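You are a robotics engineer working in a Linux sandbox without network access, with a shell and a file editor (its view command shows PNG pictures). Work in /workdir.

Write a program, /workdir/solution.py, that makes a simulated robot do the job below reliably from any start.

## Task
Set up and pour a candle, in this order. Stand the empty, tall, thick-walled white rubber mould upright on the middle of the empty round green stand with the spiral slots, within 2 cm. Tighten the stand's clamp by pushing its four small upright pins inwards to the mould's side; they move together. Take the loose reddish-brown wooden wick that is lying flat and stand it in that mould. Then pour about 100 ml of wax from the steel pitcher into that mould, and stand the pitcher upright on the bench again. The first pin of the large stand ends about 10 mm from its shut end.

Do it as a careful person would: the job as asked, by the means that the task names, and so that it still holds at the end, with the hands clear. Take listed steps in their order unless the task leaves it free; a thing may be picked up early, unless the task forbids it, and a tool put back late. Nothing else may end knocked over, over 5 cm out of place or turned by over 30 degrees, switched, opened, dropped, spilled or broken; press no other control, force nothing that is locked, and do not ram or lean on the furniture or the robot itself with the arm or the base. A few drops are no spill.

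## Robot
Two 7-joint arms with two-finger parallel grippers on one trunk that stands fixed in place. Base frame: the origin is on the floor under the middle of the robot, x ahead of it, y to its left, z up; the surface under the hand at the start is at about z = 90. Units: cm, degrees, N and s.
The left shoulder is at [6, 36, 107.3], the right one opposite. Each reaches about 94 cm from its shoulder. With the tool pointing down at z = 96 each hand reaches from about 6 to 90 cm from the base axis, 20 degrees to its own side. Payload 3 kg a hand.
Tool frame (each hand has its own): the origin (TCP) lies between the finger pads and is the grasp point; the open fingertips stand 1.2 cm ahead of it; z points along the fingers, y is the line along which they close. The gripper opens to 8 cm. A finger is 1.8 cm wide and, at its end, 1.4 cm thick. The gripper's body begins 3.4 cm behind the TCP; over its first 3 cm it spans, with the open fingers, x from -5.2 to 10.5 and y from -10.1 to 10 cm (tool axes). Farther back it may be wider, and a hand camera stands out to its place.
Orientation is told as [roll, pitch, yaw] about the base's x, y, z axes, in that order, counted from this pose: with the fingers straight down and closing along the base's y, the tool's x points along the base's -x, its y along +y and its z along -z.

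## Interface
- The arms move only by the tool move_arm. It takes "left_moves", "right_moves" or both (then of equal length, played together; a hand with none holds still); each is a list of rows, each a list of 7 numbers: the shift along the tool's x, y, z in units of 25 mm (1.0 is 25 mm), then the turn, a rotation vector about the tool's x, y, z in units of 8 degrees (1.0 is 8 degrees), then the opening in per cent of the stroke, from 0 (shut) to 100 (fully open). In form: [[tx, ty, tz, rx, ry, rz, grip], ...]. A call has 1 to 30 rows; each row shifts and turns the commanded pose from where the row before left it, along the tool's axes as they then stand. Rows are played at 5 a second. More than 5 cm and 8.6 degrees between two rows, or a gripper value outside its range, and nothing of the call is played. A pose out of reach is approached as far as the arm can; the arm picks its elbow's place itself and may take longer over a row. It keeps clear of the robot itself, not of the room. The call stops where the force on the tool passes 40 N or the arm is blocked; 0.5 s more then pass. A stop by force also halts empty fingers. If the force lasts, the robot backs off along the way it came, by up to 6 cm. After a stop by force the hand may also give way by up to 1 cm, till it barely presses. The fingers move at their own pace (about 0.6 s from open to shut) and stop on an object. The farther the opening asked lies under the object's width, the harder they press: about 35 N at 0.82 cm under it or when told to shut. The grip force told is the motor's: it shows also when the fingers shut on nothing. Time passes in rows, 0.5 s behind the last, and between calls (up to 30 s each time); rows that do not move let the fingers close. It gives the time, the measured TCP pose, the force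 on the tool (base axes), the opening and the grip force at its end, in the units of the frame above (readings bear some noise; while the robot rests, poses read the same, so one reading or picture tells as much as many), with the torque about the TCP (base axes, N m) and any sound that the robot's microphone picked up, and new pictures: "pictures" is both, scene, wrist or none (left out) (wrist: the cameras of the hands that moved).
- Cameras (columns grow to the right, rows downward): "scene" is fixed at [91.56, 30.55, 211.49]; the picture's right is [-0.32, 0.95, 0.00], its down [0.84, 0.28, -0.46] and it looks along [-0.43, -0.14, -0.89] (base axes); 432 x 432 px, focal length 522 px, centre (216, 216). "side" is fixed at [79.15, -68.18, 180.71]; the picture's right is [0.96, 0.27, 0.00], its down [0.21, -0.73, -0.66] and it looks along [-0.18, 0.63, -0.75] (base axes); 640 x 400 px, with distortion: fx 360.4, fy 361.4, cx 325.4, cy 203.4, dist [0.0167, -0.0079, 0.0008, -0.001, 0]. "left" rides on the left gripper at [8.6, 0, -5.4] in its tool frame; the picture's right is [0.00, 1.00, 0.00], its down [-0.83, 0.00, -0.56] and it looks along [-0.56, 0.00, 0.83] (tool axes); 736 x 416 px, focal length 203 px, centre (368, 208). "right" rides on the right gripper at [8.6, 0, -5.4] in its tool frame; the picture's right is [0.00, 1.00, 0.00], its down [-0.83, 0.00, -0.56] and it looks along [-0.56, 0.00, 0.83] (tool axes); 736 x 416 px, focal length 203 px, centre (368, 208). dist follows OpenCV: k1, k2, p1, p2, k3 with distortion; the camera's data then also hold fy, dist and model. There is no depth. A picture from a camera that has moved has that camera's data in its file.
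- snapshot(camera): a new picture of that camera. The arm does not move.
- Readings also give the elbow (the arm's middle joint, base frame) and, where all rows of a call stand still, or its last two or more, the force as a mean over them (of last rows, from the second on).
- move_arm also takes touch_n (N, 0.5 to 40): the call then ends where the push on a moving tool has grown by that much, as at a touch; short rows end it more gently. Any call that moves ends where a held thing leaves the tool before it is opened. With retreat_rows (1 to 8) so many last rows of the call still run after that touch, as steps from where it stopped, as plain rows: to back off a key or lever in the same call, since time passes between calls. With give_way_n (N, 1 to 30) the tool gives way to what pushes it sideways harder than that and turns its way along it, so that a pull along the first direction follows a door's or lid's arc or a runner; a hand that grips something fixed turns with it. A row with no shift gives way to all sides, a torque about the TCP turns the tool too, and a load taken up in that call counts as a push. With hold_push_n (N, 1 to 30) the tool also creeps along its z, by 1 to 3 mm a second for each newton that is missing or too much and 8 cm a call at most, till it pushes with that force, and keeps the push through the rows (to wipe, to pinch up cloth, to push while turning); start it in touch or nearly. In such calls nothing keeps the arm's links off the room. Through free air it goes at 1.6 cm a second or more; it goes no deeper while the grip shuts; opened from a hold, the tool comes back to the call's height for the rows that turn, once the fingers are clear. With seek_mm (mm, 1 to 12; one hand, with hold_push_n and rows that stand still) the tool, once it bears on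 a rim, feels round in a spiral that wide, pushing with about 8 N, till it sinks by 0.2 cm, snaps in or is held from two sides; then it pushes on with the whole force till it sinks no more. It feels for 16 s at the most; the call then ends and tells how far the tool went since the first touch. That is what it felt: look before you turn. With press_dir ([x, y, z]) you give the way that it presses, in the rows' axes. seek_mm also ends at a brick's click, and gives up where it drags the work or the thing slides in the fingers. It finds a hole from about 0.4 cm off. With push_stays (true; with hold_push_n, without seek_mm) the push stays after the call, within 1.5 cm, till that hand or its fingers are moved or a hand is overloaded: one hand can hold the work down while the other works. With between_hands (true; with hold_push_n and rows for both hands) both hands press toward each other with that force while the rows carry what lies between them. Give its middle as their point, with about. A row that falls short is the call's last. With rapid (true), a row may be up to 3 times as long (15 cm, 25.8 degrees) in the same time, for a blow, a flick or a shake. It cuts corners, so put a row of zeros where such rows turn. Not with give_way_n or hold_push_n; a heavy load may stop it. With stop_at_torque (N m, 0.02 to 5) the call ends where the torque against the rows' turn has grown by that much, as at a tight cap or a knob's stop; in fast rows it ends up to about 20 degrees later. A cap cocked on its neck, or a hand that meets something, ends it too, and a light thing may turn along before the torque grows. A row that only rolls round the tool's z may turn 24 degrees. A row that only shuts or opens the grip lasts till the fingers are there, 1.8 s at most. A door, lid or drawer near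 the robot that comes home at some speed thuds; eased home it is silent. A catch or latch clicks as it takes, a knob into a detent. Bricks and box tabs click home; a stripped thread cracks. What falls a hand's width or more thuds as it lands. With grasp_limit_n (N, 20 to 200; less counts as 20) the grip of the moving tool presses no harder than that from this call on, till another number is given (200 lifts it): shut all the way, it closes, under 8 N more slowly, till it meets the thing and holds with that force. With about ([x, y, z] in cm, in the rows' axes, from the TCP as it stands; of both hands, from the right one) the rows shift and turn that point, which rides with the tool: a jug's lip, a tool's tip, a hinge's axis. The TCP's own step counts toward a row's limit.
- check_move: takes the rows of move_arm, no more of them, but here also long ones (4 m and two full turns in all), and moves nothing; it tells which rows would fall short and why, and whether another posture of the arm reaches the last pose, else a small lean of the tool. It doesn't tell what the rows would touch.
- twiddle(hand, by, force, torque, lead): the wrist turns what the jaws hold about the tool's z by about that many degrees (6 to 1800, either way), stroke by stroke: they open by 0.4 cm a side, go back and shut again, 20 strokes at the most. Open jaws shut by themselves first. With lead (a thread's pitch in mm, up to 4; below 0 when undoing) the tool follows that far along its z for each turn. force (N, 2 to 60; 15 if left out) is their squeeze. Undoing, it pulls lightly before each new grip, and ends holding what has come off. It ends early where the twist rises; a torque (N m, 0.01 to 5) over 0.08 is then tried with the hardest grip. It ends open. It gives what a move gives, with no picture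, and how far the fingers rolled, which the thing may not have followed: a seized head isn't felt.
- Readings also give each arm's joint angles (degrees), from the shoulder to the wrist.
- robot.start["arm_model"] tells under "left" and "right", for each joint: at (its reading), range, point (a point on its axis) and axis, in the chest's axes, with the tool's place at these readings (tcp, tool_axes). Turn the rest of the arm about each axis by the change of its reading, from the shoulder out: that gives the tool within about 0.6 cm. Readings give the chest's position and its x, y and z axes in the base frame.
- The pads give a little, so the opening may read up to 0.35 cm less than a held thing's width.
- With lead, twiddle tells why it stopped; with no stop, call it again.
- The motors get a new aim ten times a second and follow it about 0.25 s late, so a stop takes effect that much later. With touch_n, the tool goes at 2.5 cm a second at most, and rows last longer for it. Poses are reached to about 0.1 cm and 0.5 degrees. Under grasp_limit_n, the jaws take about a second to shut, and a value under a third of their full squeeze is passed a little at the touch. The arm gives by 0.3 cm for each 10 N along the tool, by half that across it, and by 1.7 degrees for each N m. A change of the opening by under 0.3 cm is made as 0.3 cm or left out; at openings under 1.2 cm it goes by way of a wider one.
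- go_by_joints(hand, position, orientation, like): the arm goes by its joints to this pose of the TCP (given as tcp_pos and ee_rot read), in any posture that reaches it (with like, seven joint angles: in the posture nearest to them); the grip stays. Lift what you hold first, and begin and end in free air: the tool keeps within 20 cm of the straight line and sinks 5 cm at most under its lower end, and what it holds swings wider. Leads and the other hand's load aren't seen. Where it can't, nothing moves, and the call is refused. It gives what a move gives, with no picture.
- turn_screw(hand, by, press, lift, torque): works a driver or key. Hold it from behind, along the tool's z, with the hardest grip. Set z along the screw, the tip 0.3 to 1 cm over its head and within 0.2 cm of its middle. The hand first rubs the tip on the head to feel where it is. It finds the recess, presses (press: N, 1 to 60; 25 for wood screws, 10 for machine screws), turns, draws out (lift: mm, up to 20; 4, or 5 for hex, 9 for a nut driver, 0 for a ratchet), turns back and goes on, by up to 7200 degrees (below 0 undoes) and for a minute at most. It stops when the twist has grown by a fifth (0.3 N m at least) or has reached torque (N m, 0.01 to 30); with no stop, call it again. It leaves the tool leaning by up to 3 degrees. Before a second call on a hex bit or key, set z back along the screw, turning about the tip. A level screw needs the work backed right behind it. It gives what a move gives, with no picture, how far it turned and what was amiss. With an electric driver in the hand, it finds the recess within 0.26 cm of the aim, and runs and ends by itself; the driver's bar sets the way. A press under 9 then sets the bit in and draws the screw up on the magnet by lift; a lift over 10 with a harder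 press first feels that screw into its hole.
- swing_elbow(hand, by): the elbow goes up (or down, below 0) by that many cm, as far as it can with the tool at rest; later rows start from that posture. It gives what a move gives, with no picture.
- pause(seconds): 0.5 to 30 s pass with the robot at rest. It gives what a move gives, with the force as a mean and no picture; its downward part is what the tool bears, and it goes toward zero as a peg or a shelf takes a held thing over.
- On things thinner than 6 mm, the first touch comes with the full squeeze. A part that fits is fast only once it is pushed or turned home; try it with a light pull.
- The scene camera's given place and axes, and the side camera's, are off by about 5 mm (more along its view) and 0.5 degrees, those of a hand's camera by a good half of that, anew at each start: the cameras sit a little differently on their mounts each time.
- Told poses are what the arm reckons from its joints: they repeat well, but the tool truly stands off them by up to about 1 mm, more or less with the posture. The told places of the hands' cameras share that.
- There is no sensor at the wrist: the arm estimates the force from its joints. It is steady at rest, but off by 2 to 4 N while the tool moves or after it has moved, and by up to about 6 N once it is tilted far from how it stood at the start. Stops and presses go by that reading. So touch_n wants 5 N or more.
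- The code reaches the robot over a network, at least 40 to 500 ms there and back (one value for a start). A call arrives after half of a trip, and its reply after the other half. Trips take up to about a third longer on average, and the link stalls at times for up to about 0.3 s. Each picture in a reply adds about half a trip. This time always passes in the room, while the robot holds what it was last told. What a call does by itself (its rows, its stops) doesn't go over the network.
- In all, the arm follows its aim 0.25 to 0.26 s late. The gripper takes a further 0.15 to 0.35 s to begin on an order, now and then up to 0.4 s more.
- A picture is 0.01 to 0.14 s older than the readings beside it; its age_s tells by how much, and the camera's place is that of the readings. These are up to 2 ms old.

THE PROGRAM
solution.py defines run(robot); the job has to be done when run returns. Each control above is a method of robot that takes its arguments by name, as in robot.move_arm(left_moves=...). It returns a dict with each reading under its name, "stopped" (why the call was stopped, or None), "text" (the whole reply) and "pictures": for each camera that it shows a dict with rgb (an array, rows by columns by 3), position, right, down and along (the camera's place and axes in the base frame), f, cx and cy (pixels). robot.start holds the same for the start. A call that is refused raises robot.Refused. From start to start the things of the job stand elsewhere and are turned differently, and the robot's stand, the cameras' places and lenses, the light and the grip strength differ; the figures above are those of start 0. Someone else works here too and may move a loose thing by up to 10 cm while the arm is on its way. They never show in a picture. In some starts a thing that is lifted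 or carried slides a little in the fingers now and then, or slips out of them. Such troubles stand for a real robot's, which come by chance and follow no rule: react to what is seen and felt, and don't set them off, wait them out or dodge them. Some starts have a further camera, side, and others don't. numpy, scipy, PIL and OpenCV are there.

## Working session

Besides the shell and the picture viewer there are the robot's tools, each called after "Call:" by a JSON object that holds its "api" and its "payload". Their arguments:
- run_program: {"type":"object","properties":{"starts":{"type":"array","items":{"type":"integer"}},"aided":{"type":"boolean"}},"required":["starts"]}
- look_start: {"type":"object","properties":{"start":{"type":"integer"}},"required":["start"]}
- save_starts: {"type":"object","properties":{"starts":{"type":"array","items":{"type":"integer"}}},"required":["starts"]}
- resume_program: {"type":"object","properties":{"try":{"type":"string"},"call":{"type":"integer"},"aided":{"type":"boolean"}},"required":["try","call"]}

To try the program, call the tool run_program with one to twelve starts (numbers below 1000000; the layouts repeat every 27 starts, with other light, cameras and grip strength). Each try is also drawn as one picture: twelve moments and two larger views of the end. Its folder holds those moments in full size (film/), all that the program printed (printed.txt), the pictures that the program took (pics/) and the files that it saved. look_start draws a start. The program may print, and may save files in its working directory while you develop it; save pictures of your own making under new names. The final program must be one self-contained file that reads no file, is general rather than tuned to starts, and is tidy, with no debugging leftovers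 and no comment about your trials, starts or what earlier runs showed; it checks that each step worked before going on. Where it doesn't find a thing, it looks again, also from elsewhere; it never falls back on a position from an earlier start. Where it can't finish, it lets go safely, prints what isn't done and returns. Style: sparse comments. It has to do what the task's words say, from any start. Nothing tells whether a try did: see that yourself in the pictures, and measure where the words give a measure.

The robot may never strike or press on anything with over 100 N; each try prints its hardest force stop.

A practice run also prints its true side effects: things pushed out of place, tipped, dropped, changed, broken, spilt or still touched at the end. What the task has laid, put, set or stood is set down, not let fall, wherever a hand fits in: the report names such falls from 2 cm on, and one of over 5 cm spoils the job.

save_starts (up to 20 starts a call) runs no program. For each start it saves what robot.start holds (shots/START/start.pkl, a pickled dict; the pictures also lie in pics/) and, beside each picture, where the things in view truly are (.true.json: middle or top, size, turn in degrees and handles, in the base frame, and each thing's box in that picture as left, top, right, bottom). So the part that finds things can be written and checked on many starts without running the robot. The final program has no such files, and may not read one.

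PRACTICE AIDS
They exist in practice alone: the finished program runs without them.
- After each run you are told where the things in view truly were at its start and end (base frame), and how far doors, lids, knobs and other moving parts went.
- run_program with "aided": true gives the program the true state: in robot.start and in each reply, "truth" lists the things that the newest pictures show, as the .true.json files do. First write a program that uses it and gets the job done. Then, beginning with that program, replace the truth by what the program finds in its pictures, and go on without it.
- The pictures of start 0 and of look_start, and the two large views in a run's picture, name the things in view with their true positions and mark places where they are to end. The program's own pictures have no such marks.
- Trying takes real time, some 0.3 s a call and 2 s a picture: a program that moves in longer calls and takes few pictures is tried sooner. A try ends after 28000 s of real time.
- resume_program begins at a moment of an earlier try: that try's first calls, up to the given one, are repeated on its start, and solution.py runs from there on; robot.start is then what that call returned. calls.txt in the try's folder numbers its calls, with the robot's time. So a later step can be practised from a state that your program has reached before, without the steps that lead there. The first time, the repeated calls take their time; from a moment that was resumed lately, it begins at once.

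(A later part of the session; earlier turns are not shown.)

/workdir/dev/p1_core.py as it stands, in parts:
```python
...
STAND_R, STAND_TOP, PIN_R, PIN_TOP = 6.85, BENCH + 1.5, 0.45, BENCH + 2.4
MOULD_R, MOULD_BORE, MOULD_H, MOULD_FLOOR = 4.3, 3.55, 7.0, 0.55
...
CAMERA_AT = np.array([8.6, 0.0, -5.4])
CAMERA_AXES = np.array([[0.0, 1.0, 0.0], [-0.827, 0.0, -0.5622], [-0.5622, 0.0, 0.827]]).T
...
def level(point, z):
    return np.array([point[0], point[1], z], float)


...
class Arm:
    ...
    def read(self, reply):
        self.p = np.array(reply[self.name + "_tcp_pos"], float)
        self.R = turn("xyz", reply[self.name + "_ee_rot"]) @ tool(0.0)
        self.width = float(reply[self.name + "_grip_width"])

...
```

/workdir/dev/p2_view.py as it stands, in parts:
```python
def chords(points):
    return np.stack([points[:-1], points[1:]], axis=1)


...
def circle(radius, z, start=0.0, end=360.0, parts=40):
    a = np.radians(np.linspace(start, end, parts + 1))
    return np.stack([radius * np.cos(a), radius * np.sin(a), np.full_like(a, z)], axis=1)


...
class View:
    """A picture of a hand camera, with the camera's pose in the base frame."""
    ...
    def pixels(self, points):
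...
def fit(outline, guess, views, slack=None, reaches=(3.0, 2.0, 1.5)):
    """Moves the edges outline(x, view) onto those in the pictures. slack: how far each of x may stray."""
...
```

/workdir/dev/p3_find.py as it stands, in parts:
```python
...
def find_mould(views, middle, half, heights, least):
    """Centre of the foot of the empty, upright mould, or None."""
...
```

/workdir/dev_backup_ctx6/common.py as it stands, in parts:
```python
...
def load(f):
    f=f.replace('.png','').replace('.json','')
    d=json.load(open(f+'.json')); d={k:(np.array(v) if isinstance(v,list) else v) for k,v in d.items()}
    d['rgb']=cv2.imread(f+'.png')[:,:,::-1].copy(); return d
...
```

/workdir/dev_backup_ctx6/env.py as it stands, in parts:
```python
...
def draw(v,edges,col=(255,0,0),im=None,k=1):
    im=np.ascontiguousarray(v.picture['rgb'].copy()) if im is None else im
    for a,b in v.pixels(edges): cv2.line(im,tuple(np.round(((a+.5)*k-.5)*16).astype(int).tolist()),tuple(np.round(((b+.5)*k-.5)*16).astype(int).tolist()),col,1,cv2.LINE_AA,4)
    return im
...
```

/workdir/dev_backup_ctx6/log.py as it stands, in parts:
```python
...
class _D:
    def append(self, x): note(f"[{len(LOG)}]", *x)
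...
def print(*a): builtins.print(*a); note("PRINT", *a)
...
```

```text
truly, at the start (base frame, cm): spare candle mould middle [58.4, -13.5, 93.5], turned -96.0 degrees; large centring stand top [55.0, 5.0, 91.5], turned -95.0 degrees; first pin of the large stand middle [55.0, -0.7, 91.9], slid to -0.5 (shut -0.6, open 1.9); spare wooden wick middle [45.0, -2.6, 90.4], turned 0.0 degrees; steel pouring pitcher middle [46.8, 30.8, 96.0], turned -91.0 degrees; bench casting area top [73.5, 5.0, 90.0], turned -90.0 degrees; vibrating plate middle [72.0, -51.0, 98.9], slid to 0.0 (shut -0.2, open 0.5); vibrating table middle [72.0, -51.0, 93.5], turned -90.0 degrees; vibrator switch middle [62.5, -52.0, 92.9], turned to -0.0 degrees (shut 0.0, open 50.0); large finned lid mould middle [84.3, -16.7, 92.0], turned -98.0 degrees; third pin of the large stand middle [55.0, 10.6, 91.9], slid to -0.5 (shut -0.6, open 1.9); flat disc casting middle [75.2, -5.9, 91.2], turned -90.0 degrees; large flat lid mould middle [75.2, -5.9, 90.7], turned -90.0 degrees; fourth pin of the large stand middle [49.4, 5.0, 91.9], slid to -0.5 (shut -0.6, open 1.9); vibration dial middle [62.7, -57.2, 93.4], turned to 0.0 degrees (shut 0.0, open 120.0); sponge middle [89.8, -37.1, 91.6]
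truly, at the end (base frame, cm): spare candle mould middle [55.1, 5.4, 95.0], turned 18.0 degrees; large centring stand top [55.1, 5.4, 91.5], turned -70.0 degrees; first pin of the large stand middle [55.0, 0.7, 91.9], slid to 0.42 (shut -0.6, open 1.9); spare wooden wick middle [55.0, 5.5, 98.4], turned 0.0 degrees; steel pouring pitcher middle [48.1, 29.7, 96.0], turned -180.0 degrees; bench casting area top [73.5, 5.0, 90.0], turned -90.0 degrees; second pin of the large stand middle [59.8, 5.4, 91.9], slid to 0.42 (shut -0.6, open 1.9); fourth pin of the large stand middle [50.3, 5.4, 91.9], slid to 0.42 (shut -0.6, open 1.9); large stand spiral plate middle [55.1, 5.4, 91.2], turned to 11.6 degrees (shut -14.0, open 51.0); large centring stand middle [55.1, 5.4, 90.4], turned -90.0 degrees; flat disc casting middle [75.2, -5.9, 91.2], turned -90.0 degrees; large flat lid mould middle [75.2, -5.9, 90.7], turned -90.0 degrees; third pin of the large stand middle [55.1, 10.1, 91.9], slid to 0.42 (shut -0.6, open 1.9); flat pot lid middle [71.8, 5.5, 90.3], turned -90.0 degrees; ink pad middle [64.9, 45.5, 90.7], turned -90.0 degrees; thank-you card middle [65.5, 32.5, 90.0], turned -96.0 degrees
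truly, parts that move: first pin of the large stand slides from -6 (shut) to 19 (open) mm: -5 at the start, -5 to 4.2 on the way, 4.2 at the end; vibrating plate slides from -2 (shut) to 5 (open) mm: 0 at the start, 0 to 0 on the way, 0 at the end; vibrator switch turns from 0 (shut) to 50 (open) degrees: -0 at the start, -0 to -0 on the way, -0 at the end; third pin of the large stand slides from -6 (shut) to 19 (open) mm: -5 at the start, -5 to 4.2 on the way, 4.2 at the end; fourth pin of the large stand slides from -6 (shut) to 19 (open) mm: -5 at the start, -5 to 4.2 on the way, 4.2 at the end; vibration dial turns from 0 (shut) to 120 (open) degrees: 0 at the start, 0 to 0 on the way, 0 at the end; ink pad lid turns from 0 (shut) to 180 (open) degrees: 180 at the start, 180 to 180 on the way, 180 at the end; second pin of the large stand slides from -6 (shut) to 19 (open) mm: -5 at the start, -5 to 4.2 on the way, 4.2 at the end
Done; about 103 ml poured.

start 48: the program ran to its end; ended at 276 s after 176 calls; force stops 0; side effects: none; picture: runs/034_start48/film.png
truly, at the start (base frame, cm): spare candle mould middle [66.7, -26.4, 93.5], turned -86.0 degrees; large centring stand top [55.0, 0.0, 91.5], turned -95.0 degrees; first pin of the large stand middle [55.0, -5.7, 91.9], slid to -0.5 (shut -0.6, open 1.9); spare wooden wick middle [45.0, -7.6, 90.4], turned 0.0 degrees; steel pouring pitcher middle [38.2, 35.3, 96.0], turned 100.0 degrees; bench casting area top [73.5, 0.0, 90.0], turned -90.0 degrees; third pin of the large stand middle [55.0, 5.6, 91.9], slid to -0.5 (shut -0.6, open 1.9); large stand spiral plate middle [55.0, -0.1, 91.2], turned to -14.0 degrees (shut -14.0, open 51.0); fourth pin of the large stand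 middle [49.4, 0.0, 91.9], slid to -0.5 (shut -0.6, open 1.9); large centring stand middle [55.0, 0.0, 90.4], turned -90.0 degrees; small flat lid mould middle [72.3, 12.0, 90.5], turned -90.0 degrees; small candle middle [78.8, 19.7, 93.3], turned 10.0 degrees; thank-you card middle [65.5, 27.5, 90.0], turned -96.0 degrees; flat pot lid middle [71.8, 0.5, 90.3], turned -90.0 degrees; knobbed disc casting middle [80.6, 3.2, 92.2], turned -66.0 degrees; small finned lid mould middle [80.6, 3.2, 91.7], turned -66.0 degrees
truly, at the end (base frame, cm): spare candle mould middle [55.1, 0.4, 95.0], turned 28.0 degrees; large centring stand top [55.1, 0.4, 91.5], turned -68.0 degrees; first pin of the large stand middle [55.1, -4.3, 91.9], slid to 0.47 (shut -0.6, open 1.9); spare wooden wick middle [55.0, 0.4, 98.4], turned 0.0 degrees; steel pouring pitcher middle [45.3, 23.8, 96.0], turned 179.0 degrees; bench casting area top [73.5, 0.0, 90.0], turned -90.0 degrees; fourth pin of the large stand middle [50.4, 0.4, 91.9], slid to 0.47 (shut -0.6, open 1.9); large stand spiral plate middle [55.2, 0.3, 91.2], turned to 12.9 degrees (shut -14.0, open 51.0); large centring stand middle [55.1, 0.4, 90.4], turned -90.0 degrees; flat disc casting middle [75.2, -10.9, 91.2], turned -90.0 degrees; large flat lid mould middle [75.2, -10.9, 90.7], turned -90.0 degrees; third pin of the large stand middle [55.1, 5.1, 91.9], slid to 0.47 (shut -0.6, open 1.9); flat pot lid middle [71.8, 0.5, 90.3], turned -90.0 degrees; ink pad middle [64.9, 40.5, 90.7], turned -90.0 degrees; thank-you card middle [65.5, 27.5, 90.0], turned -96.0 degrees; large finned lid mould middle [84.3, -21.7, 92.0], turned -98.0 degrees
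truly, parts that move: first pin of the large stand slides from -6 (shut) to 19 (open) mm: -5 at the start, -5 to 4.7 on the way, 4.7 at the end; third pin of the large stand slides from -6 (shut) to 19 (open) mm: -5 at the start, -5 to 4.7 on the way, 4.7 at the end; large stand spiral plate turns from -14 (shut) to 51 (open) degrees: -14 at the start, -14 to 13 on the way, 12.9 at the end; fourth pin of the large stand slides from -6 (shut) to 19 (open) mm: -5 at the start, -5 to 4.7 on the way, 4.7 at the end; ink pad lid turns from 0 (shut) to 180 (open) degrees: 180 at the start, 180 to 180 on the way, 180 at the end; vibrating plate slides from -2 (shut) to 5 (open) mm: 0 at the start, 0 to 0 on the way, 0 at the end; second pin of the large stand slides from -6 (shut) to 19 (open) mm: -5 at the start, -5 to 4.7 on the way, 4.7 at the end; vibrator switch turns from 0 (shut) to 50 (open) degrees: -0 at the start, -0 to -0 on the way, -0 at the end
Done; about 98 ml poured.

start 49: the program ran to its end; ended at 218 s after 157 calls; force stops 0; side effects: none; picture: runs/034_start49/film.png
truly, at the start (base frame, cm): spare candle mould middle [59.0, -22.0, 93.5], turned -90.0 degrees; large centring stand top [55.0, 0.0, 91.5], turned -95.0 degrees; first pin of the large stand middle [55.0, -5.6, 91.9], slid to -0.5 (shut -0.6, open 1.9); spare wooden wick middle [45.0, -7.6, 90.4], turned 0.0 degrees; steel pouring pitcher middle [39.2, 10.7, 96.0], turned 100.0 degrees; bench casting area top [73.5, 0.0, 90.0], turned -90.0 degrees; third pin of the large stand middle [55.0, 5.6, 91.9], slid to -0.5 (shut -0.6, open 1.9); second pin of the large stand middle [60.6, 0.0, 91.9], slid to -0.5 (shut -0.6, open 1.9); large stand spiral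 plate middle [55.0, -0.1, 91.2], turned to -14.0 degrees (shut -14.0, open 51.0); fourth pin of the large stand middle [49.4, 0.0, 91.9], slid to -0.5 (shut -0.6, open 1.9); small flat lid mould middle [72.3, 12.0, 90.5], turned -90.0 degrees; small candle middle [78.8, 19.7, 93.3], turned 10.0 degrees; large centring stand middle [55.0, 0.0, 90.4], turned -90.0 degrees; thank-you card middle [65.5, 27.5, 90.0], turned -96.0 degrees; vibrating plate middle [72.0, -56.0, 98.9], slid to 0.0 (shut -0.2, open 0.5); flat pot lid middle [71.8, 0.5, 90.3], turned -90.0 degrees
truly, at the end (base frame, cm): spare candle mould middle [55.0, 0.5, 95.0], turned 25.0 degrees; large centring stand top [55.0, 0.5, 91.5], turned -69.0 degrees; first pin of the large stand middle [55.0, -4.2, 91.9], slid to 0.45 (shut -0.6, open 1.9); spare wooden wick middle [55.1, 0.3, 98.4], turned 0.0 degrees; steel pouring pitcher middle [45.6, 17.1, 96.0], turned -178.0 degrees; bench casting area top [73.5, 0.0, 90.0], turned -90.0 degrees; fourth pin of the large stand middle [50.3, 0.5, 91.9], slid to 0.45 (shut -0.6, open 1.9); second pin of the large stand middle [59.7, 0.5, 91.9], slid to 0.45 (shut -0.6, open 1.9); large stand spiral plate middle [55.1, 0.4, 91.2], turned to 12.6 degrees (shut -14.0, open 51.0); large centring stand middle [55.0, 0.5, 90.4], turned -90.0 degrees; flat disc casting middle [75.2, -10.9, 91.2], turned -90.0 degrees; large flat lid mould middle [75.2, -10.9, 90.7], turned -90.0 degrees; third pin of the large stand middle [55.0, 5.2, 91.9], slid to 0.45 (shut -0.6, open 1.9); flat pot lid middle [71.8, 0.5, 90.3], turned -90.0 degrees; ink pad middle [64.9, 40.5, 90.7], turned -90.0 degrees; thank-you card middle [65.5, 27.5, 90.0], turned -96.0 degrees
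truly, parts that move: first pin of the large stand slides from -6 (shut) to 19 (open) mm: -5 at the start, -5 to 4.5 on the way, 4.5 at the end; third pin of the large stand slides from -6 (shut) to 19 (open) mm: -5 at the start, -5 to 4.5 on the way, 4.5 at the end; second pin of the large stand slides from -6 (shut) to 19 (open) mm: -5 at the start, -5 to 4.5 on the way, 4.5 at the end; large stand spiral plate turns from -14 (shut) to 51 (open) degrees: -14 at the start, -14 to 12.6 on the way, 12.6 at the end; fourth pin of the large stand slides from -6 (shut) to 19 (open) mm: -5 at the start, -5 to 4.5 on the way, 4.5 at the end; vibrating plate slides from -2 (shut) to 5 (open) mm: 0 at the start, 0 to 0 on the way, 0 at the end; ink pad lid turns from 0 (shut) to 180 (open) degrees: 180 at the start, 180 to 180 on the way, 180 at the end; vibrator switch turns from 0 (shut) to 50 (open) degrees: -0 at the start, -0 to -0 on the way, -0 at the end
Done; about 100 ml poured.

start 50: the program ran to its end; ended at 183 s after 145 calls; force stops 0; side effects: none; picture: runs/034_start50/film.png
truly, at the start (base frame, cm): spare candle mould middle [62.3, -20.2, 93.5], turned 84.0 degrees; large centring stand top [60.0, 5.0, 91.5], turned -95.0 degrees; first pin of the large stand middle [60.0, -0.6, 91.9], slid to -0.5 (shut -0.6, open 1.9); spare wooden wick middle [50.0, -2.6, 90.4], turned 0.0 degrees; steel pouring pitcher middle [46.3, 22.5, 96.0], turned -44.0 degrees; bench casting area top [78.5, 5.0, 90.0], turned -90.0 degrees; third pin of the large stand middle [60.0, 10.6, 91.9], slid to -0.5 (shut -0.6, open 1.9); fourth pin of the large stand middle [54.4, 5.0, 91.9], slid to -0.5 (shut -0.6, open 1.9); second pin of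 the large stand middle [65.6, 5.0, 91.9], slid to -0.5 (shut -0.6, open 1.9); large stand spiral plate middle [60.0, 4.9, 91.2], turned to -14.0 degrees (shut -14.0, open 51.0); large centring stand middle [60.0, 5.0, 90.4], turned -90.0 degrees; small flat lid mould middle [77.3, 17.0, 90.5], turned -90.0 degrees; vibrator switch middle [67.5, -52.0, 92.9], turned to -0.0 degrees (shut 0.0, open 50.0); vibrating plate middle [77.0, -51.0, 98.9], slid to 0.0 (shut -0.2, open 0.5); flat pot lid middle [76.8, 5.5, 90.3], turned -90.0 degrees; thank-you card middle [70.5, 32.5, 90.0], turned -96.0 degrees
truly, at the end (base frame, cm): spare candle mould middle [60.1, 5.5, 95.0], turned -166.0 degrees; large centring stand top [60.1, 5.5, 91.5], turned -69.0 degrees; first pin of the large stand middle [60.1, 0.8, 91.9], slid to 0.44 (shut -0.6, open 1.9); spare wooden wick middle [60.0, 5.7, 98.4], turned 0.0 degrees; steel pouring pitcher middle [50.6, 23.0, 96.0], turned 180.0 degrees; bench casting area top [78.5, 5.0, 90.0], turned -90.0 degrees; fourth pin of the large stand middle [55.4, 5.5, 91.9], slid to 0.44 (shut -0.6, open 1.9); second pin of the large stand middle [64.8, 5.5, 91.9], slid to 0.44 (shut -0.6, open 1.9); large stand spiral plate middle [60.1, 5.5, 91.2], turned to 12.3 degrees (shut -14.0, open 51.0); large centring stand middle [60.1, 5.5, 90.4], turned -90.0 degrees; flat disc casting middle [80.2, -5.9, 91.2], turned -90.0 degrees; large flat lid mould middle [80.2, -5.9, 90.7], turned -90.0 degrees; third pin of the large stand middle [60.1, 10.2, 91.9], slid to 0.44 (shut -0.6, open 1.9); flat pot lid middle [76.8, 5.5, 90.3], turned -90.0 degrees; ink pad middle [69.9, 45.5, 90.7], turned -90.0 degrees; thank-you card middle [70.5, 32.5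, 90.0], turned -96.0 degrees
truly, parts that move: first pin of the large stand slides from -6 (shut) to 19 (open) mm: -5 at the start, -5 to 4.5 on the way, 4.4 at the end; third pin of the large stand slides from -6 (shut) to 19 (open) mm: -5 at the start, -5 to 4.5 on the way, 4.4 at the end; fourth pin of the large stand slides from -6 (shut) to 19 (open) mm: -5 at the start, -5 to 4.5 on the way, 4.4 at the end; second pin of the large stand slides from -6 (shut) to 19 (open) mm: -5 at the start, -5 to 4.5 on the way, 4.4 at the end; large stand spiral plate turns from -14 (shut) to 51 (open) degrees: -14 at the start, -14 to 12.4 on the way, 12.3 at the end; vibrator switch turns from 0 (shut) to 50 (open) degrees: -0 at the start, -0 to -0 on the way, -0 at the end; vibrating plate slides from -2 (shut) to 5 (open) mm: 0 at the start, 0 to 0 on the way, 0 at the end; ink pad lid turns from 0 (shut) to 180 (open) degrees: 180 at the start, 180 to 180 on the way, 180 at the end
Done; about 103 ml poured.

start 51: the program ran to its end; ended at 210 s after 156 calls; force stops 0; side effects: none; picture: runs/034_start51/film.png
truly, at the start (base frame, cm): spare candle mould middle [64.0, -17.0, 93.5], turned -90.0 degrees; large centring stand top [60.0, 5.0, 91.5], turned -95.0 degrees; first pin of the large stand middle [60.0, -0.7, 91.9], slid to -0.5 (shut -0.6, open 1.9); spare wooden wick middle [50.0, -2.6, 90.4], turned 0.0 degrees; steel pouring pitcher middle [46.6, 24.2, 96.0], turned -32.0 degrees; bench casting area top [78.5, 5.0, 90.0], turned -90.0 degrees; third pin of the large stand middle [60.0, 10.6, 91.9], slid to -0.5 (shut -0.6, open 1.9); second pin of the large stand middle [65.6, 4.9, 91.9], slid to -0.5 (shut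 -0.6, open 1.9); fourth pin of the large stand middle [54.4, 5.0, 91.9], slid to -0.5 (shut -0.6, open 1.9); large stand spiral plate middle [60.0, 4.9, 91.2], turned to -14.0 degrees (shut -14.0, open 51.0); large centring stand middle [60.0, 5.0, 90.4], turned -90.0 degrees; small flat lid mould middle [77.3, 17.0, 90.5], turned -90.0 degrees; thank-you card middle [70.5, 32.5, 90.0], turned -96.0 degrees; small candle middle [83.8, 24.7, 93.3], turned 10.0 degrees; flat pot lid middle [76.8, 5.5, 90.3], turned -90.0 degrees; vibrating plate middle [77.0, -51.0, 98.9], slid to 0.0 (shut -0.2, open 0.5)
truly, at the end (base frame, cm): spare candle mould middle [60.0, 5.4, 95.0], turned 28.0 degrees; large centring stand top [60.0, 5.4, 91.5], turned -69.0 degrees; first pin of the large stand middle [60.0, 0.7, 91.9], slid to 0.46 (shut -0.6, open 1.9); spare wooden wick middle [60.0, 5.5, 98.4], turned 0.0 degrees; steel pouring pitcher middle [49.7, 24.1, 96.0], turned 179.0 degrees; bench casting area top [78.5, 5.0, 90.0], turned -90.0 degrees; second pin of the large stand middle [64.7, 5.4, 91.9], slid to 0.46 (shut -0.6, open 1.9); fourth pin of the large stand middle [55.4, 5.5, 91.9], slid to 0.46 (shut -0.6, open 1.9); large stand spiral plate middle [60.1, 5.4, 91.2], turned to 12.9 degrees (shut -14.0, open 51.0); large centring stand middle [60.0, 5.4, 90.4], turned -90.0 degrees; flat disc casting middle [80.2, -5.9, 91.2], turned -90.0 degrees; large flat lid mould middle [80.2, -5.9, 90.7], turned -90.0 degrees; third pin of the large stand middle [60.1, 10.1, 91.9], slid to 0.46 (shut -0.6, open 1.9); flat pot lid middle [76.8, 5.5, 90.3], turned -90.0 degrees; ink pad middle [69.9, 45.5, 90.7], turned -90.0 degrees; thank-you card middle [70.5, 32.5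, 90.0], turned -96.0 degrees
truly, parts that move: first pin of the large stand slides from -6 (shut) to 19 (open) mm: -5 at the start, -5 to 4.7 on the way, 4.6 at the end; third pin of the large stand slides from -6 (shut) to 19 (open) mm: -5 at the start, -5 to 4.7 on the way, 4.6 at the end; second pin of the large stand slides from -6 (shut) to 19 (open) mm: -5 at the start, -5 to 4.7 on the way, 4.6 at the end; fourth pin of the large stand slides from -6 (shut) to 19 (open) mm: -5 at the start, -5 to 4.7 on the way, 4.6 at the end; large stand spiral plate turns from -14 (shut) to 51 (open) degrees: -14 at the start, -14 to 12.9 on the way, 12.9 at the end; vibrating plate slides from -2 (shut) to 5 (open) mm: 0 at the start, 0 to 0 on the way, 0 at the end; ink pad lid turns from 0 (shut) to 180 (open) degrees: 180 at the start, 180 to 180 on the way, 180 at the end; vibrator switch turns from 0 (shut) to 50 (open) degrees: -0 at the start, -0 to -0 on the way, -0 at the end
Done; about 101 ml poured.

start 52: the program ran to its end; ended at 192 s after 150 calls; force stops 0; side effects: none; picture: runs/034_start52/film.png
truly, at the start (base frame, cm): spare candle mould middle [67.3, -21.7, 93.5], turned 92.0 degrees; large centring stand top [60.0, 5.0, 91.5], turned -95.0 degrees; spare wooden wick middle [50.0, -2.6, 90.4], turned 0.0 degrees; steel pouring pitcher middle [43.3, 16.2, 96.0], turned -5.0 degrees; bench casting area top [78.5, 5.0, 90.0], turned -90.0 degrees; third pin of the large stand middle [60.0, 10.6, 91.9], slid to -0.5 (shut -0.6, open 1.9); fourth pin of the large stand middle [54.4, 5.0, 91.9], slid to -0.5 (shut -0.6, open 1.9); large stand spiral plate middle [60.0, 4.9, 91.2], turned to -14.0 degrees (shut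 -14.0, open 51.0); large centring stand middle [60.0, 5.0, 90.4], turned -90.0 degrees; second pin of the large stand middle [65.6, 5.0, 91.9], slid to -0.5 (shut -0.6, open 1.9); vibrating plate middle [77.0, -51.0, 98.9], slid to 0.0 (shut -0.2, open 0.5); vibrator switch middle [67.5, -52.0, 92.9], turned to -0.0 degrees (shut 0.0, open 50.0); vibration dial middle [67.7, -57.2, 93.4], turned to 0.0 degrees (shut 0.0, open 120.0); vibrating table middle [77.0, -51.0, 93.5], turned -90.0 degrees; small flat lid mould middle [77.3, 17.0, 90.5], turned -90.0 degrees; flat pot lid middle [76.8, 5.5, 90.3], turned -90.0 degrees
truly, at the end (base frame, cm): spare candle mould middle [60.0, 5.3, 95.0], turned -152.0 degrees; large centring stand top [60.0, 5.3, 91.5], turned -68.0 degrees; first pin of the large stand middle [60.0, 0.6, 91.9], slid to 0.46 (shut -0.6, open 1.9); spare wooden wick middle [60.1, 5.3, 98.4], turned 0.0 degrees; steel pouring pitcher middle [51.4, 21.3, 96.0], turned -177.0 degrees; bench casting area top [78.5, 5.0, 90.0], turned -90.0 degrees; second pin of the large stand middle [64.7, 5.3, 91.9], slid to 0.46 (shut -0.6, open 1.9); fourth pin of the large stand middle [55.4, 5.3, 91.9], slid to 0.46 (shut -0.6, open 1.9); large stand spiral plate middle [60.1, 5.2, 91.2], turned to 12.9 degrees (shut -14.0, open 51.0); large centring stand middle [60.0, 5.3, 90.4], turned -90.0 degrees; flat disc casting middle [80.2, -5.9, 91.2], turned -90.0 degrees; large flat lid mould middle [80.2, -5.9, 90.7], turned -90.0 degrees; third pin of the large stand middle [60.1, 10.0, 91.9], slid to 0.46 (shut -0.6, open 1.9); flat pot lid middle [76.8, 5.5, 90.3], turned -90.0 degrees; ink pad middle [69.9, 45.5, 90.7], turned -90.0 degrees; thank-you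 card middle [70.5, 32.5, 90.0], turned -96.0 degrees
truly, parts that move: third pin of the large stand slides from -6 (shut) to 19 (open) mm: -5 at the start, -5 to 4.7 on the way, 4.6 at the end; fourth pin of the large stand slides from -6 (shut) to 19 (open) mm: -5 at the start, -5 to 4.7 on the way, 4.6 at the end; large stand spiral plate turns from -14 (shut) to 51 (open) degrees: -14 at the start, -14 to 13 on the way, 12.9 at the end; second pin of the large stand slides from -6 (shut) to 19 (open) mm: -5 at the start, -5 to 4.7 on the way, 4.6 at the end; vibrating plate slides from -2 (shut) to 5 (open) mm: 0 at the start, 0 to 0 on the way, 0 at the end; vibrator switch turns from 0 (shut) to 50 (open) degrees: -0 at the start, -0 to -0 on the way, -0 at the end; vibration dial turns from 0 (shut) to 120 (open) degrees: 0 at the start, 0 to 0 on the way, 0 at the end; ink pad lid turns from 0 (shut) to 180 (open) degrees: 180 at the start, 180 to 180 on the way, 180 at the end
Done; about 106 ml poured.

start 53: the program ran to its end; ended at 213 s after 148 calls; force stops 0; side effects: none; picture: runs/034_start53/film.png
truly, at the start (base frame, cm): spare candle mould middle [57.7, -22.0, 93.5], turned 89.0 degrees; large centring stand top [55.0, 0.0, 91.5], turned -95.0 degrees; first pin of the large stand middle [55.0, -5.6, 91.9], slid to -0.5 (shut -0.6, open 1.9); spare wooden wick middle [45.0, -7.6, 90.4], turned 0.0 degrees; steel pouring pitcher middle [40.1, 39.0, 96.0], turned 71.0 degrees; bench casting area top [73.5, 0.0, 90.0], turned -90.0 degrees; third pin of the large stand middle [55.0, 5.6, 91.9], slid to -0.5 (shut -0.6, open 1.9); vibrating plate middle [72.0, -56.0, 98.9], slid to 0.0 (shut -0.2, open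 0.5); fourth pin of the large stand middle [49.4, 0.0, 91.9], slid to -0.5 (shut -0.6, open 1.9); vibrator switch middle [62.5, -57.0, 92.9], turned to -0.0 degrees (shut 0.0, open 50.0); large stand spiral plate middle [55.0, -0.1, 91.2], turned to -14.0 degrees (shut -14.0, open 51.0); second pin of the large stand middle [60.6, 0.0, 91.9], slid to -0.5 (shut -0.6, open 1.9); large centring stand middle [55.0, 0.0, 90.4], turned -90.0 degrees; vibrating table middle [72.0, -56.0, 93.5], turned -90.0 degrees; thank-you card middle [65.5, 27.5, 90.0], turned -96.0 degrees; vibration dial middle [62.7, -62.2, 93.4], turned to 0.0 degrees (shut 0.0, open 120.0)
truly, at the end (base frame, cm): spare candle mould middle [55.0, 0.4, 95.0], turned -155.0 degrees; large centring stand top [55.0, 0.4, 91.5], turned -69.0 degrees; first pin of the large stand middle [55.0, -4.3, 91.9], slid to 0.45 (shut -0.6, open 1.9); spare wooden wick middle [55.1, 0.3, 98.4], turned 0.0 degrees; steel pouring pitcher middle [47.4, 24.7, 96.0], turned 179.0 degrees; bench casting area top [73.5, 0.0, 90.0], turned -90.0 degrees; second pin of the large stand middle [59.7, 0.4, 91.9], slid to 0.45 (shut -0.6, open 1.9); fourth pin of the large stand middle [50.3, 0.4, 91.9], slid to 0.45 (shut -0.6, open 1.9); large stand spiral plate middle [55.1, 0.3, 91.2], turned to 12.4 degrees (shut -14.0, open 51.0); large centring stand middle [55.0, 0.4, 90.4], turned -90.0 degrees; flat disc casting middle [75.2, -10.9, 91.2], turned -90.0 degrees; large flat lid mould middle [75.2, -10.9, 90.7], turned -90.0 degrees; third pin of the large stand middle [55.0, 5.1, 91.9], slid to 0.45 (shut -0.6, open 1.9); flat pot lid middle [71.8, 0.5, 90.3], turned -90.0 degrees; ink pad middle [64.9, 40.5,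 90.7], turned -90.0 degrees; thank-you card middle [65.5, 27.5, 90.0], turned -96.0 degrees
truly, parts that move: first pin of the large stand slides from -6 (shut) to 19 (open) mm: -5 at the start, -5 to 4.5 on the way, 4.5 at the end; third pin of the large stand slides from -6 (shut) to 19 (open) mm: -5 at the start, -5 to 4.5 on the way, 4.5 at the end; vibrating plate slides from -2 (shut) to 5 (open) mm: 0 at the start, 0 to 0 on the way, 0 at the end; fourth pin of the large stand slides from -6 (shut) to 19 (open) mm: -5 at the start, -5 to 4.5 on the way, 4.5 at the end; vibrator switch turns from 0 (shut) to 50 (open) degrees: -0 at the start, -0 to -0 on the way, -0 at the end; large stand spiral plate turns from -14 (shut) to 51 (open) degrees: -14 at the start, -14 to 12.4 on the way, 12.4 at the end; second pin of the large stand slides from -6 (shut) to 19 (open) mm: -5 at the start, -5 to 4.5 on the way, 4.5 at the end; vibration dial turns from 0 (shut) to 120 (open) degrees: 0 at the start, 0 to 0 on the way, 0 at the end
Done; about 104 ml poured.

start 54: the program ran to its end; ended at 198 s after 160 calls; force stops 0; side effects: none; picture: runs/034_start54/film.png
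truly, at the start (base frame, cm): spare candle mould middle [60.6, -15.2, 93.5], turned 174.0 degrees; large centring stand top [50.0, 10.0, 91.5], turned -95.0 degrees; first pin of the large stand middle [50.0, 4.3, 91.9], slid to -0.5 (shut -0.6, open 1.9); spare wooden wick middle [40.0, 2.4, 90.4], turned 0.0 degrees; steel pouring pitcher middle [41.4, 45.1, 96.0], turned -75.0 degrees; bench casting area top [68.5, 10.0, 90.0], turned -90.0 degrees; third pin of the large stand middle [50.0, 15.6, 91.9], slid to -0.5 (shut -0.6, open 1.9); fourth pin of the large stand middle [44.4, 10.0, 91.9], slid to -0.5 (shut -0.6, open 1.9); large stand spiral plate middle [50.0, 9.9, 91.2], turned to -14.0 degrees (shut -14.0, open 51.0); second pin of the large stand middle [55.6, 9.9, 91.9], slid to -0.5 (shut -0.6, open 1.9); large centring stand middle [50.0, 10.0, 90.4], turned -90.0 degrees; vibrating plate middle [67.0, -46.0, 98.9], slid to 0.0 (shut -0.2, open 0.5); thank-you card middle [60.5, 37.5, 90.0], turned -96.0 degrees; small flat lid mould middle [67.3, 22.0, 90.5], turned -90.0 degrees; small candle middle [73.8, 29.7, 93.3], turned 10.0 degrees
truly, at the end (base frame, cm): spare candle mould middle [50.0, 10.4, 95.0], turned -76.0 degrees; large centring stand top [50.1, 10.4, 91.5], turned -71.0 degrees; first pin of the large stand middle [50.0, 5.7, 91.9], slid to 0.38 (shut -0.6, open 1.9); spare wooden wick middle [49.9, 10.4, 98.4], turned 0.0 degrees; steel pouring pitcher middle [45.4, 35.6, 96.0], turned 180.0 degrees; bench casting area top [68.5, 10.0, 90.0], turned -90.0 degrees; second pin of the large stand middle [54.8, 10.4, 91.9], slid to 0.38 (shut -0.6, open 1.9); fourth pin of the large stand middle [45.3, 10.5, 91.9], slid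 to 0.38 (shut -0.6, open 1.9); large stand spiral plate middle [50.1, 10.4, 91.2], turned to 10.4 degrees (shut -14.0, open 51.0); large centring stand middle [50.1, 10.4, 90.4], turned -90.0 degrees; flat disc casting middle [70.2, -0.9, 91.2], turned -90.0 degrees; large flat lid mould middle [70.2, -0.9, 90.7], turned -90.0 degrees; third pin of the large stand middle [50.1, 15.2, 91.9], slid to 0.38 (shut -0.6, open 1.9); flat pot lid middle [66.8, 10.5, 90.3], turned -90.0 degrees; ink pad middle [59.9, 50.5, 90.7], turned -90.0 degrees; thank-you card middle [60.5, 37.5, 90.0], turned -96.0 degrees
truly, parts that move: first pin of the large stand slides from -6 (shut) to 19 (open) mm: -5 at the start, -5 to 3.8 on the way, 3.8 at the end; third pin of the large stand slides from -6 (shut) to 19 (open) mm: -5 at the start, -5 to 3.8 on the way, 3.8 at the end; fourth pin of the large stand slides from -6 (shut) to 19 (open) mm: -5 at the start, -5 to 3.8 on the way, 3.8 at the end; large stand spiral plate turns from -14 (shut) to 51 (open) degrees: -14 at the start, -14 to 10.5 on the way, 10.4 at the end; second pin of the large stand slides from -6 (shut) to 19 (open) mm: -5 at the start, -5 to 3.8 on the way, 3.8 at the end; vibrating plate slides from -2 (shut) to 5 (open) mm: 0 at the start, 0 to 0 on the way, 0 at the end; ink pad lid turns from 0 (shut) to 180 (open) degrees: 180 at the start, 180 to 180 on the way, 180 at the end; vibrator switch turns from 0 (shut) to 50 (open) degrees: -0 at the start, -0 to -0 on the way, -0 at the end
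Done; about 101 ml poured.

start 55: the program ran to its end; ended at 199 s after 150 calls; force stops 0; side effects: none; picture: runs/034_start55/film.png
truly, at the start (base frame, cm): spare candle mould middle [59.0, -12.0, 93.5], turned -90.0 degrees; large centring stand top [55.0, 10.0, 91.5], turned -95.0 degrees; first pin of the large stand middle [55.0, 4.3, 91.9], slid to -0.5 (shut -0.6, open 1.9); spare wooden wick middle [45.0, 2.4, 90.4], turned 0.0 degrees; steel pouring pitcher middle [44.1, 37.6, 96.0], turned -142.0 degrees; bench casting area top [73.5, 10.0, 90.0], turned -90.0 degrees; third pin of the large stand middle [55.0, 15.6, 91.9], slid to -0.5 (shut -0.6, open 1.9); fourth pin of the large stand middle [49.4, 10.0, 91.9], slid to -0.5 (shut -0.6, open 1.9); vibrating plate middle [72.0, -46.0, 98.9], slid to 0.0 (shut -0.2, open 0.5); large stand spiral plate middle [55.0, 9.9, 91.2], turned to -14.0 degrees (shut -14.0, open 51.0); second pin of the large stand middle [60.6, 9.9, 91.9], slid to -0.5 (shut -0.6, open 1.9); large centring stand middle [55.0, 10.0, 90.4], turned -90.0 degrees; thank-you card middle [65.5, 37.5, 90.0], turned -96.0 degrees; vibrator switch middle [62.5, -47.0, 92.9], turned to -0.0 degrees (shut 0.0, open 50.0); vibrating table middle [72.0, -46.0, 93.5], turned -90.0 degrees; large finned lid mould middle [84.3, -11.7, 92.0], turned -98.0 degrees
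truly, at the end (base frame, cm): spare candle mould middle [55.0, 10.4, 95.0], turned 27.0 degrees; large centring stand top [55.0, 10.4, 91.5], turned -68.0 degrees; first pin of the large stand middle [55.0, 5.8, 91.9], slid to 0.47 (shut -0.6, open 1.9); spare wooden wick middle [55.1, 10.6, 98.4], turned 0.0 degrees; steel pouring pitcher middle [46.0, 34.2, 96.0], turned -179.0 degrees; bench casting area top [73.5, 10.0, 90.0], turned -90.0 degrees; second pin of the large stand middle [59.7, 10.4, 91.9], slid to 0.47 (shut -0.6, open 1.9); fourth pin of the large stand middle [50.4, 10.5, 91.9], slid to 0.47 (shut -0.6, open 1.9); large stand spiral plate middle [55.1, 10.4, 91.2], turned to 13.0 degrees (shut -14.0, open 51.0); large centring stand middle [55.0, 10.4, 90.4], turned -90.0 degrees; flat disc casting middle [75.2, -0.9, 91.2], turned -90.0 degrees; large flat lid mould middle [75.2, -0.9, 90.7], turned -90.0 degrees; third pin of the large stand middle [55.1, 15.1, 91.9], slid to 0.47 (shut -0.6, open 1.9); flat pot lid middle [71.8, 10.5, 90.3], turned -90.0 degrees; ink pad middle [64.9, 50.5, 90.7], turned -90.0 degrees; thank-you card middle [65.5, 37.5, 90.0], turned -96.0 degrees
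truly, parts that move: first pin of the large stand slides from -6 (shut) to 19 (open) mm: -5 at the start, -5 to 4.7 on the way, 4.7 at the end; third pin of the large stand slides from -6 (shut) to 19 (open) mm: -5 at the start, -5 to 4.7 on the way, 4.7 at the end; fourth pin of the large stand slides from -6 (shut) to 19 (open) mm: -5 at the start, -5 to 4.7 on the way, 4.7 at the end; vibrating plate slides from -2 (shut) to 5 (open) mm: 0 at the start, 0 to 0 on the way, 0 at the end; large stand spiral plate turns from -14 (shut) to 51 (open) degrees: -14 at the start, -14 to 13 on the way, 13 at the end; second pin of the large stand slides from -6 (shut) to 19 (open) mm: -5 at the start, -5 to 4.7 on the way, 4.7 at the end; vibrator switch turns from 0 (shut) to 50 (open) degrees: -0 at the start, -0 to -0 on the way, -0 at the end; ink pad lid turns from 0 (shut) to 180 (open) degrees: 180 at the start, 180 to 180 on the way, 180 at the end
Done; about 100 ml poured.
```

View /workdir/runs/034_start44/film.png

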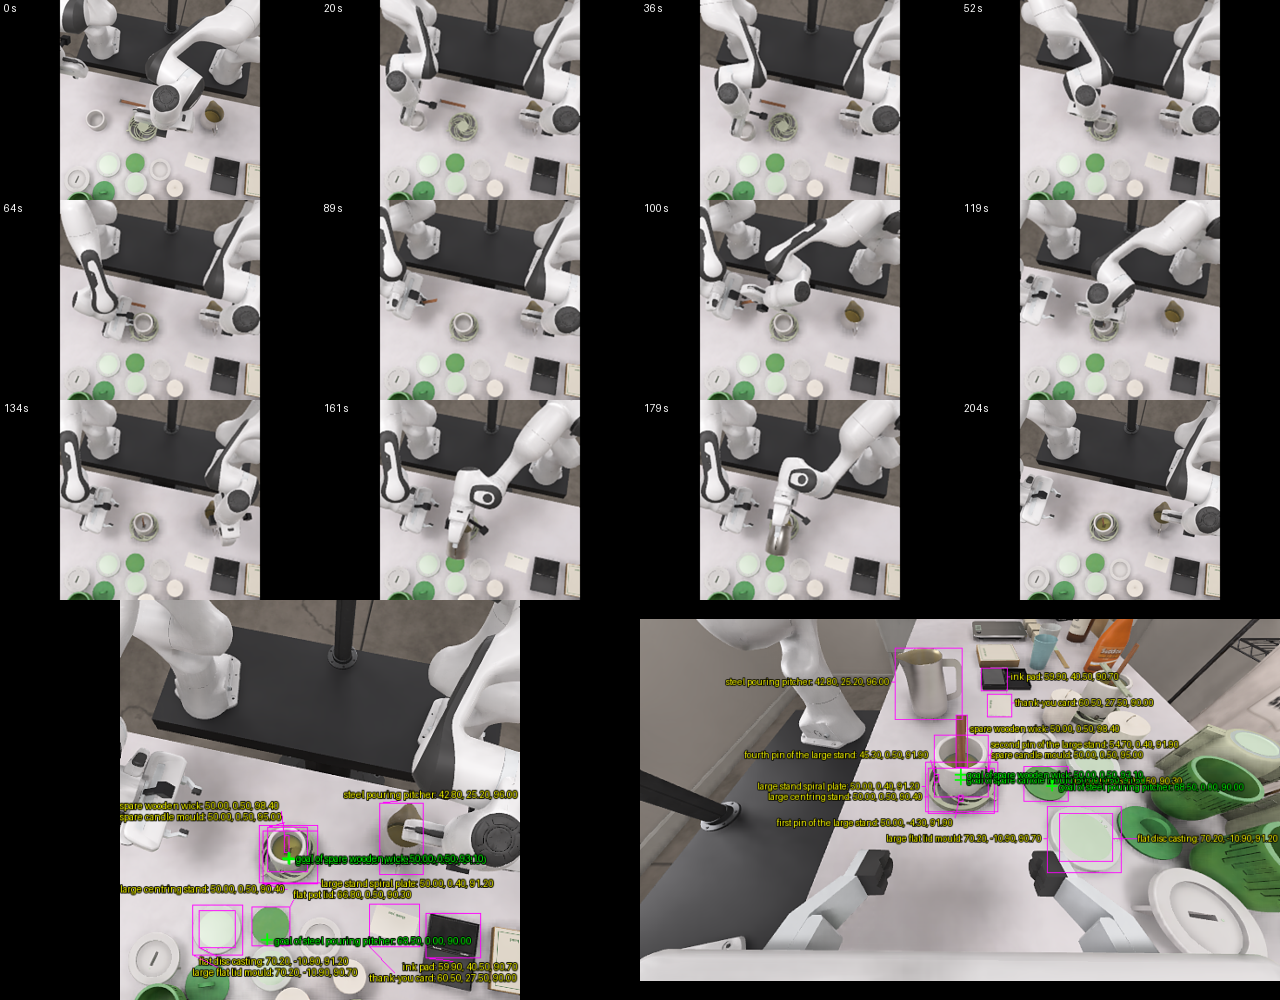

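```bash
cd /workdir; ls runs/034_start44 runs/034_start44/film; ls runs/034_start44/pics | tail -12; sed -n 1,30p runs/034_start44/calls.txt | cut -c1-200; cat dev/env.py
```

```text
runs/034_start44:
calls.txt
film
film.png
pics
printed.txt
solution.py

runs/034_start44/film:
00_0s.png
01_20s.png
02_36s.png
03_52s.png
04_64s.png
05_89s.png
06_100s.png
07_119s.png
08_134s.png
09_161s.png
10_179s.png
11_204s.png
174_right.json
174_right.png
176_right.json
176_right.png
178_right.json
178_right.png
180_right.json
180_right.png
187_left.json
187_left.png
191_right.json
191_right.png
1 0.1 s snapshot
2 0.3 s snapshot
3 3.0 s move_arm
4 3.1 s check_move
5 5.6 s move_arm
6 5.7 s snapshot
7 7.1 s move_arm
8 7.2 s snapshot
9 11.3 s move_arm
10 11.4 s snapshot
11 11.6 s check_move
12 15.3 s move_arm
13 15.4 s snapshot
14 19.8 s move_arm
15 19.9 s snapshot
16 23.7 s move_arm
17 23.7 s snapshot
18 24.6 s move_arm
19 27.0 s move_arm
20 27.0 s check_move
21 31.0 s move_arm
22 31.1 s snapshot
23 35.7 s move_arm
24 35.7 s snapshot
25 39.5 s move_arm
26 39.6 s snapshot
27 40.9 s move_arm
28 41.6 s move_arm
29 42.8 s move_arm
30 42.9 s snapshot
import sys,os,glob,time
sys.path.insert(0,'/workdir/dev')
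from data import *
for _f in ('p1_core','p2_view','p3_find'):
    if os.path.exists(f'/workdir/dev/{_f}.py'): exec(compile(open(f'/workdir/dev/{_f}.py').read(),_f,'exec'))
MOULD, STAND, WICK, JUG = "spare candle mould", "large centring stand", "spare wooden wick", "steel pouring pitcher"
def view(e):
    v=View(picture(e),e['p'],e['R'],e['width'],e['mount']); v.truth=e['truth']; v.tag=e['tag']; v.file=e['file']; return v
def runs(*pats): return [r for p in pats for r in sorted(glob.glob(f'/workdir/runs/{p}')) if os.path.exists(r+'/log.pkl')]
def T(e,n): 
    t=(e['truth'] if isinstance(e,dict) else e.truth).get(n); return None if t is None else np.array(t['centre'],float)
def ortho(v,c,z,half=9,res=0.04):
    g=np.arange(-half,half,res); X,Y=np.meshgrid(-g,-g,indexing='ij')
    return v.colour(np.stack([c[0]+X,c[1]+Y,np.full_like(X,z)],-1))
def draw(v,edges,col=(255,0,0),im=None,k=1):
    im=np.ascontiguousarray(v.picture['rgb'].copy()) if im is None else im
    for a,b in v.pixels(edges): cv2.line(im,tuple(np.round(((a+.5)*k-.5)*16).astype(int).tolist()),tuple(np.round(((b+.5)*k-.5)*16).astype(int).tolist()),col,1,cv2.LINE_AA,4)
    return im
def zoom(v,edge_sets,centre,half=110,k=3):
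    im=cv2.resize(v.picture['rgb'],None,fx=k,fy=k,interpolation=cv2.INTER_CUBIC)
    for e,c in zip(edge_sets,((255,0,0),(0,0,255),(0,200,0))): im=draw(v,e,c,im,k)
    u,w=(v.pixels(np.array(centre,float))*k).astype(int); im=cv2.copyMakeBorder(im,2000,2000,2000,2000,0)
    u,w=np.clip([u,w],-1000,3000)
    return im[2000+w-half*k:2000+w+half*k,2000+u-half*k:2000+u+half*k]
DEBUG=[]
def TS(e):
    t=(e['truth'] if isinstance(e,dict) else e.truth).get(STAND+' top'); return None if t is None else np.array(t['top'],float)
def pick(L,tag,arm=None):
    o=[e for e in L if e['tag']==tag and (arm is None or e['arm']==arm)]; return o[-1] if o else None
def r2(a,n=2): return None if a is None else np.round(a,n).tolist()
```

```bash
cd /workdir; python3 - <<'E'
import json,glob
f=sorted(glob.glob('shots/*/pics/*scene*.true.json'))[0]
d=json.load(open(f))
for t in (d if isinstance(d,list) else d.get('things',d)):
    if 'bench' in t['name'] or 'pitcher' in t['name'] or 'spare candle' in t['name'] or 'goal' in json.dumps(t): print(t)
E
cat runs/034_start44/pics/180_right.json; cat runs/034_start44/pics/191_right.json; tail -22 runs/034_start44/calls.txt
```

```text
{'name': 'spare candle mould', 'centre': [60.6, -15.2, 93.5], 'size': [8.6, 8.6, 7.0], 'yaw': 174.0, 'tilt': 0, 'foot_top_z': [90.0, 97.0], 'box': [54, 259, 97, 302]}
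{'name': 'steel pouring pitcher', 'centre': [41.4, 45.1, 96.0], 'size': [14.3, 9.4, 12.0], 'yaw': -75.0, 'tilt': 0, 'foot_top_z': [90.0, 102.0], 'handles': [[39.7, 51.5, 97.5]], 'box': [315, 251, 380, 304]}
{'name': 'bench casting area', 'top': [68.5, 10.0, 90.0], 'size': [80.0, 77.0], 'yaw': -90.0}
{"position": [49.96, -12.93, 110.68], "right": [1.0, 0.0006, -0.0045], "down": [-0.0012, -0.9147, -0.4043], "along": [-0.0044, 0.4043, -0.9147], "f": 203.0, "cx": 368.0, "cy": 208.0, "age_s": 0.041}{"position": [49.97, -20.66, 119.19], "right": [1.0, 0.0025, -0.0028], "down": [0.0007, -0.8586, -0.5125], "along": [-0.0037, 0.5125, -0.8586], "f": 203.0, "cx": 368.0, "cy": 208.0, "age_s": 0.037}143 178.1 s snapshot
144 179.0 s move_arm
145 179.0 s snapshot
146 179.9 s move_arm
147 179.9 s snapshot
148 180.8 s move_arm
149 180.8 s snapshot
150 182.2 s pause
151 182.3 s snapshot
152 183.1 s move_arm
153 183.2 s snapshot
154 185.8 s move_arm
155 185.9 s snapshot
156 189.5 s move_arm
157 193.7 s move_arm
158 196.0 s move_arm
159 197.3 s move_arm
160 198.8 s move_arm
161 198.9 s snapshot
162 202.4 s move_arm
163 204.1 s move_arm
164 204.2 s snapshot
```

```bash
cd /workdir; cat > dev/levels.py <<'E'
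import sys,re
exec(open('/workdir/dev/env.py').read())
import json
from PIL import Image
tiles=[]
for run in sorted(glob.glob(f'/workdir/runs/{sys.argv[1]}')):
    fs=sorted(glob.glob(run+'/pics/*_right.json'))
    f=fs[-2]; c=json.load(open(f)); c['rgb']=np.array(Image.open(f[:-5]+'.png').convert('RGB'))
    A=np.array([c['right'],c['down'],c['along']]).T; U,_,Vt=np.linalg.svd(A); R=U@Vt@CAMERA_AXES.T
    v=View(c,np.array(c['position'])-R@CAMERA_AT,R,8.0,np.zeros(6))
    guess=level(v.at+[0,13.5,0],STAND_TOP)
    m=find_mould([v],guess,6.0,(STAND_TOP,),0.1)
    m=fit(mould_edges,m,[v],slack=[.5,.5,.5])
    rings=[np.concatenate([chords(m+circle(MOULD_BORE,MOULD_FLOOR+ml/(np.pi*MOULD_BORE**2),a,a+9,3)) for a in (35,135)]) for ml in (80,100,120)]
    k=7; im=cv2.resize(c['rgb'],None,fx=k,fy=k,interpolation=cv2.INTER_CUBIC)
    for e,col in zip(rings,((255,0,0),(0,0,255),(255,0,0))): im=draw(v,e,col,im,k)
    u,w=(v.pixels(m+[0,2,4.0])*k).astype(int); t=np.ascontiguousarray(im[w-170:w+170,u-290:u+290])
    cv2.putText(t,run.split('_')[-1]+' '+re.findall(r'\d+ ml',open(run+'/printed.txt').read())[-1],(5,22),0,0.7,(0,0,0),2)
    tiles.append(cv2.resize(t,None,fx=.8,fy=.8,interpolation=cv2.INTER_AREA))
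while len(tiles)%3: tiles.append(tiles[0]*0)
Image.fromarray(np.vstack([np.hstack(tiles[i:i+3]) for i in range(0,len(tiles),3)])).save('/workdir/view/a.png')
E
python3 dev/levels.py '034_*'
```

```text
(no output)
```

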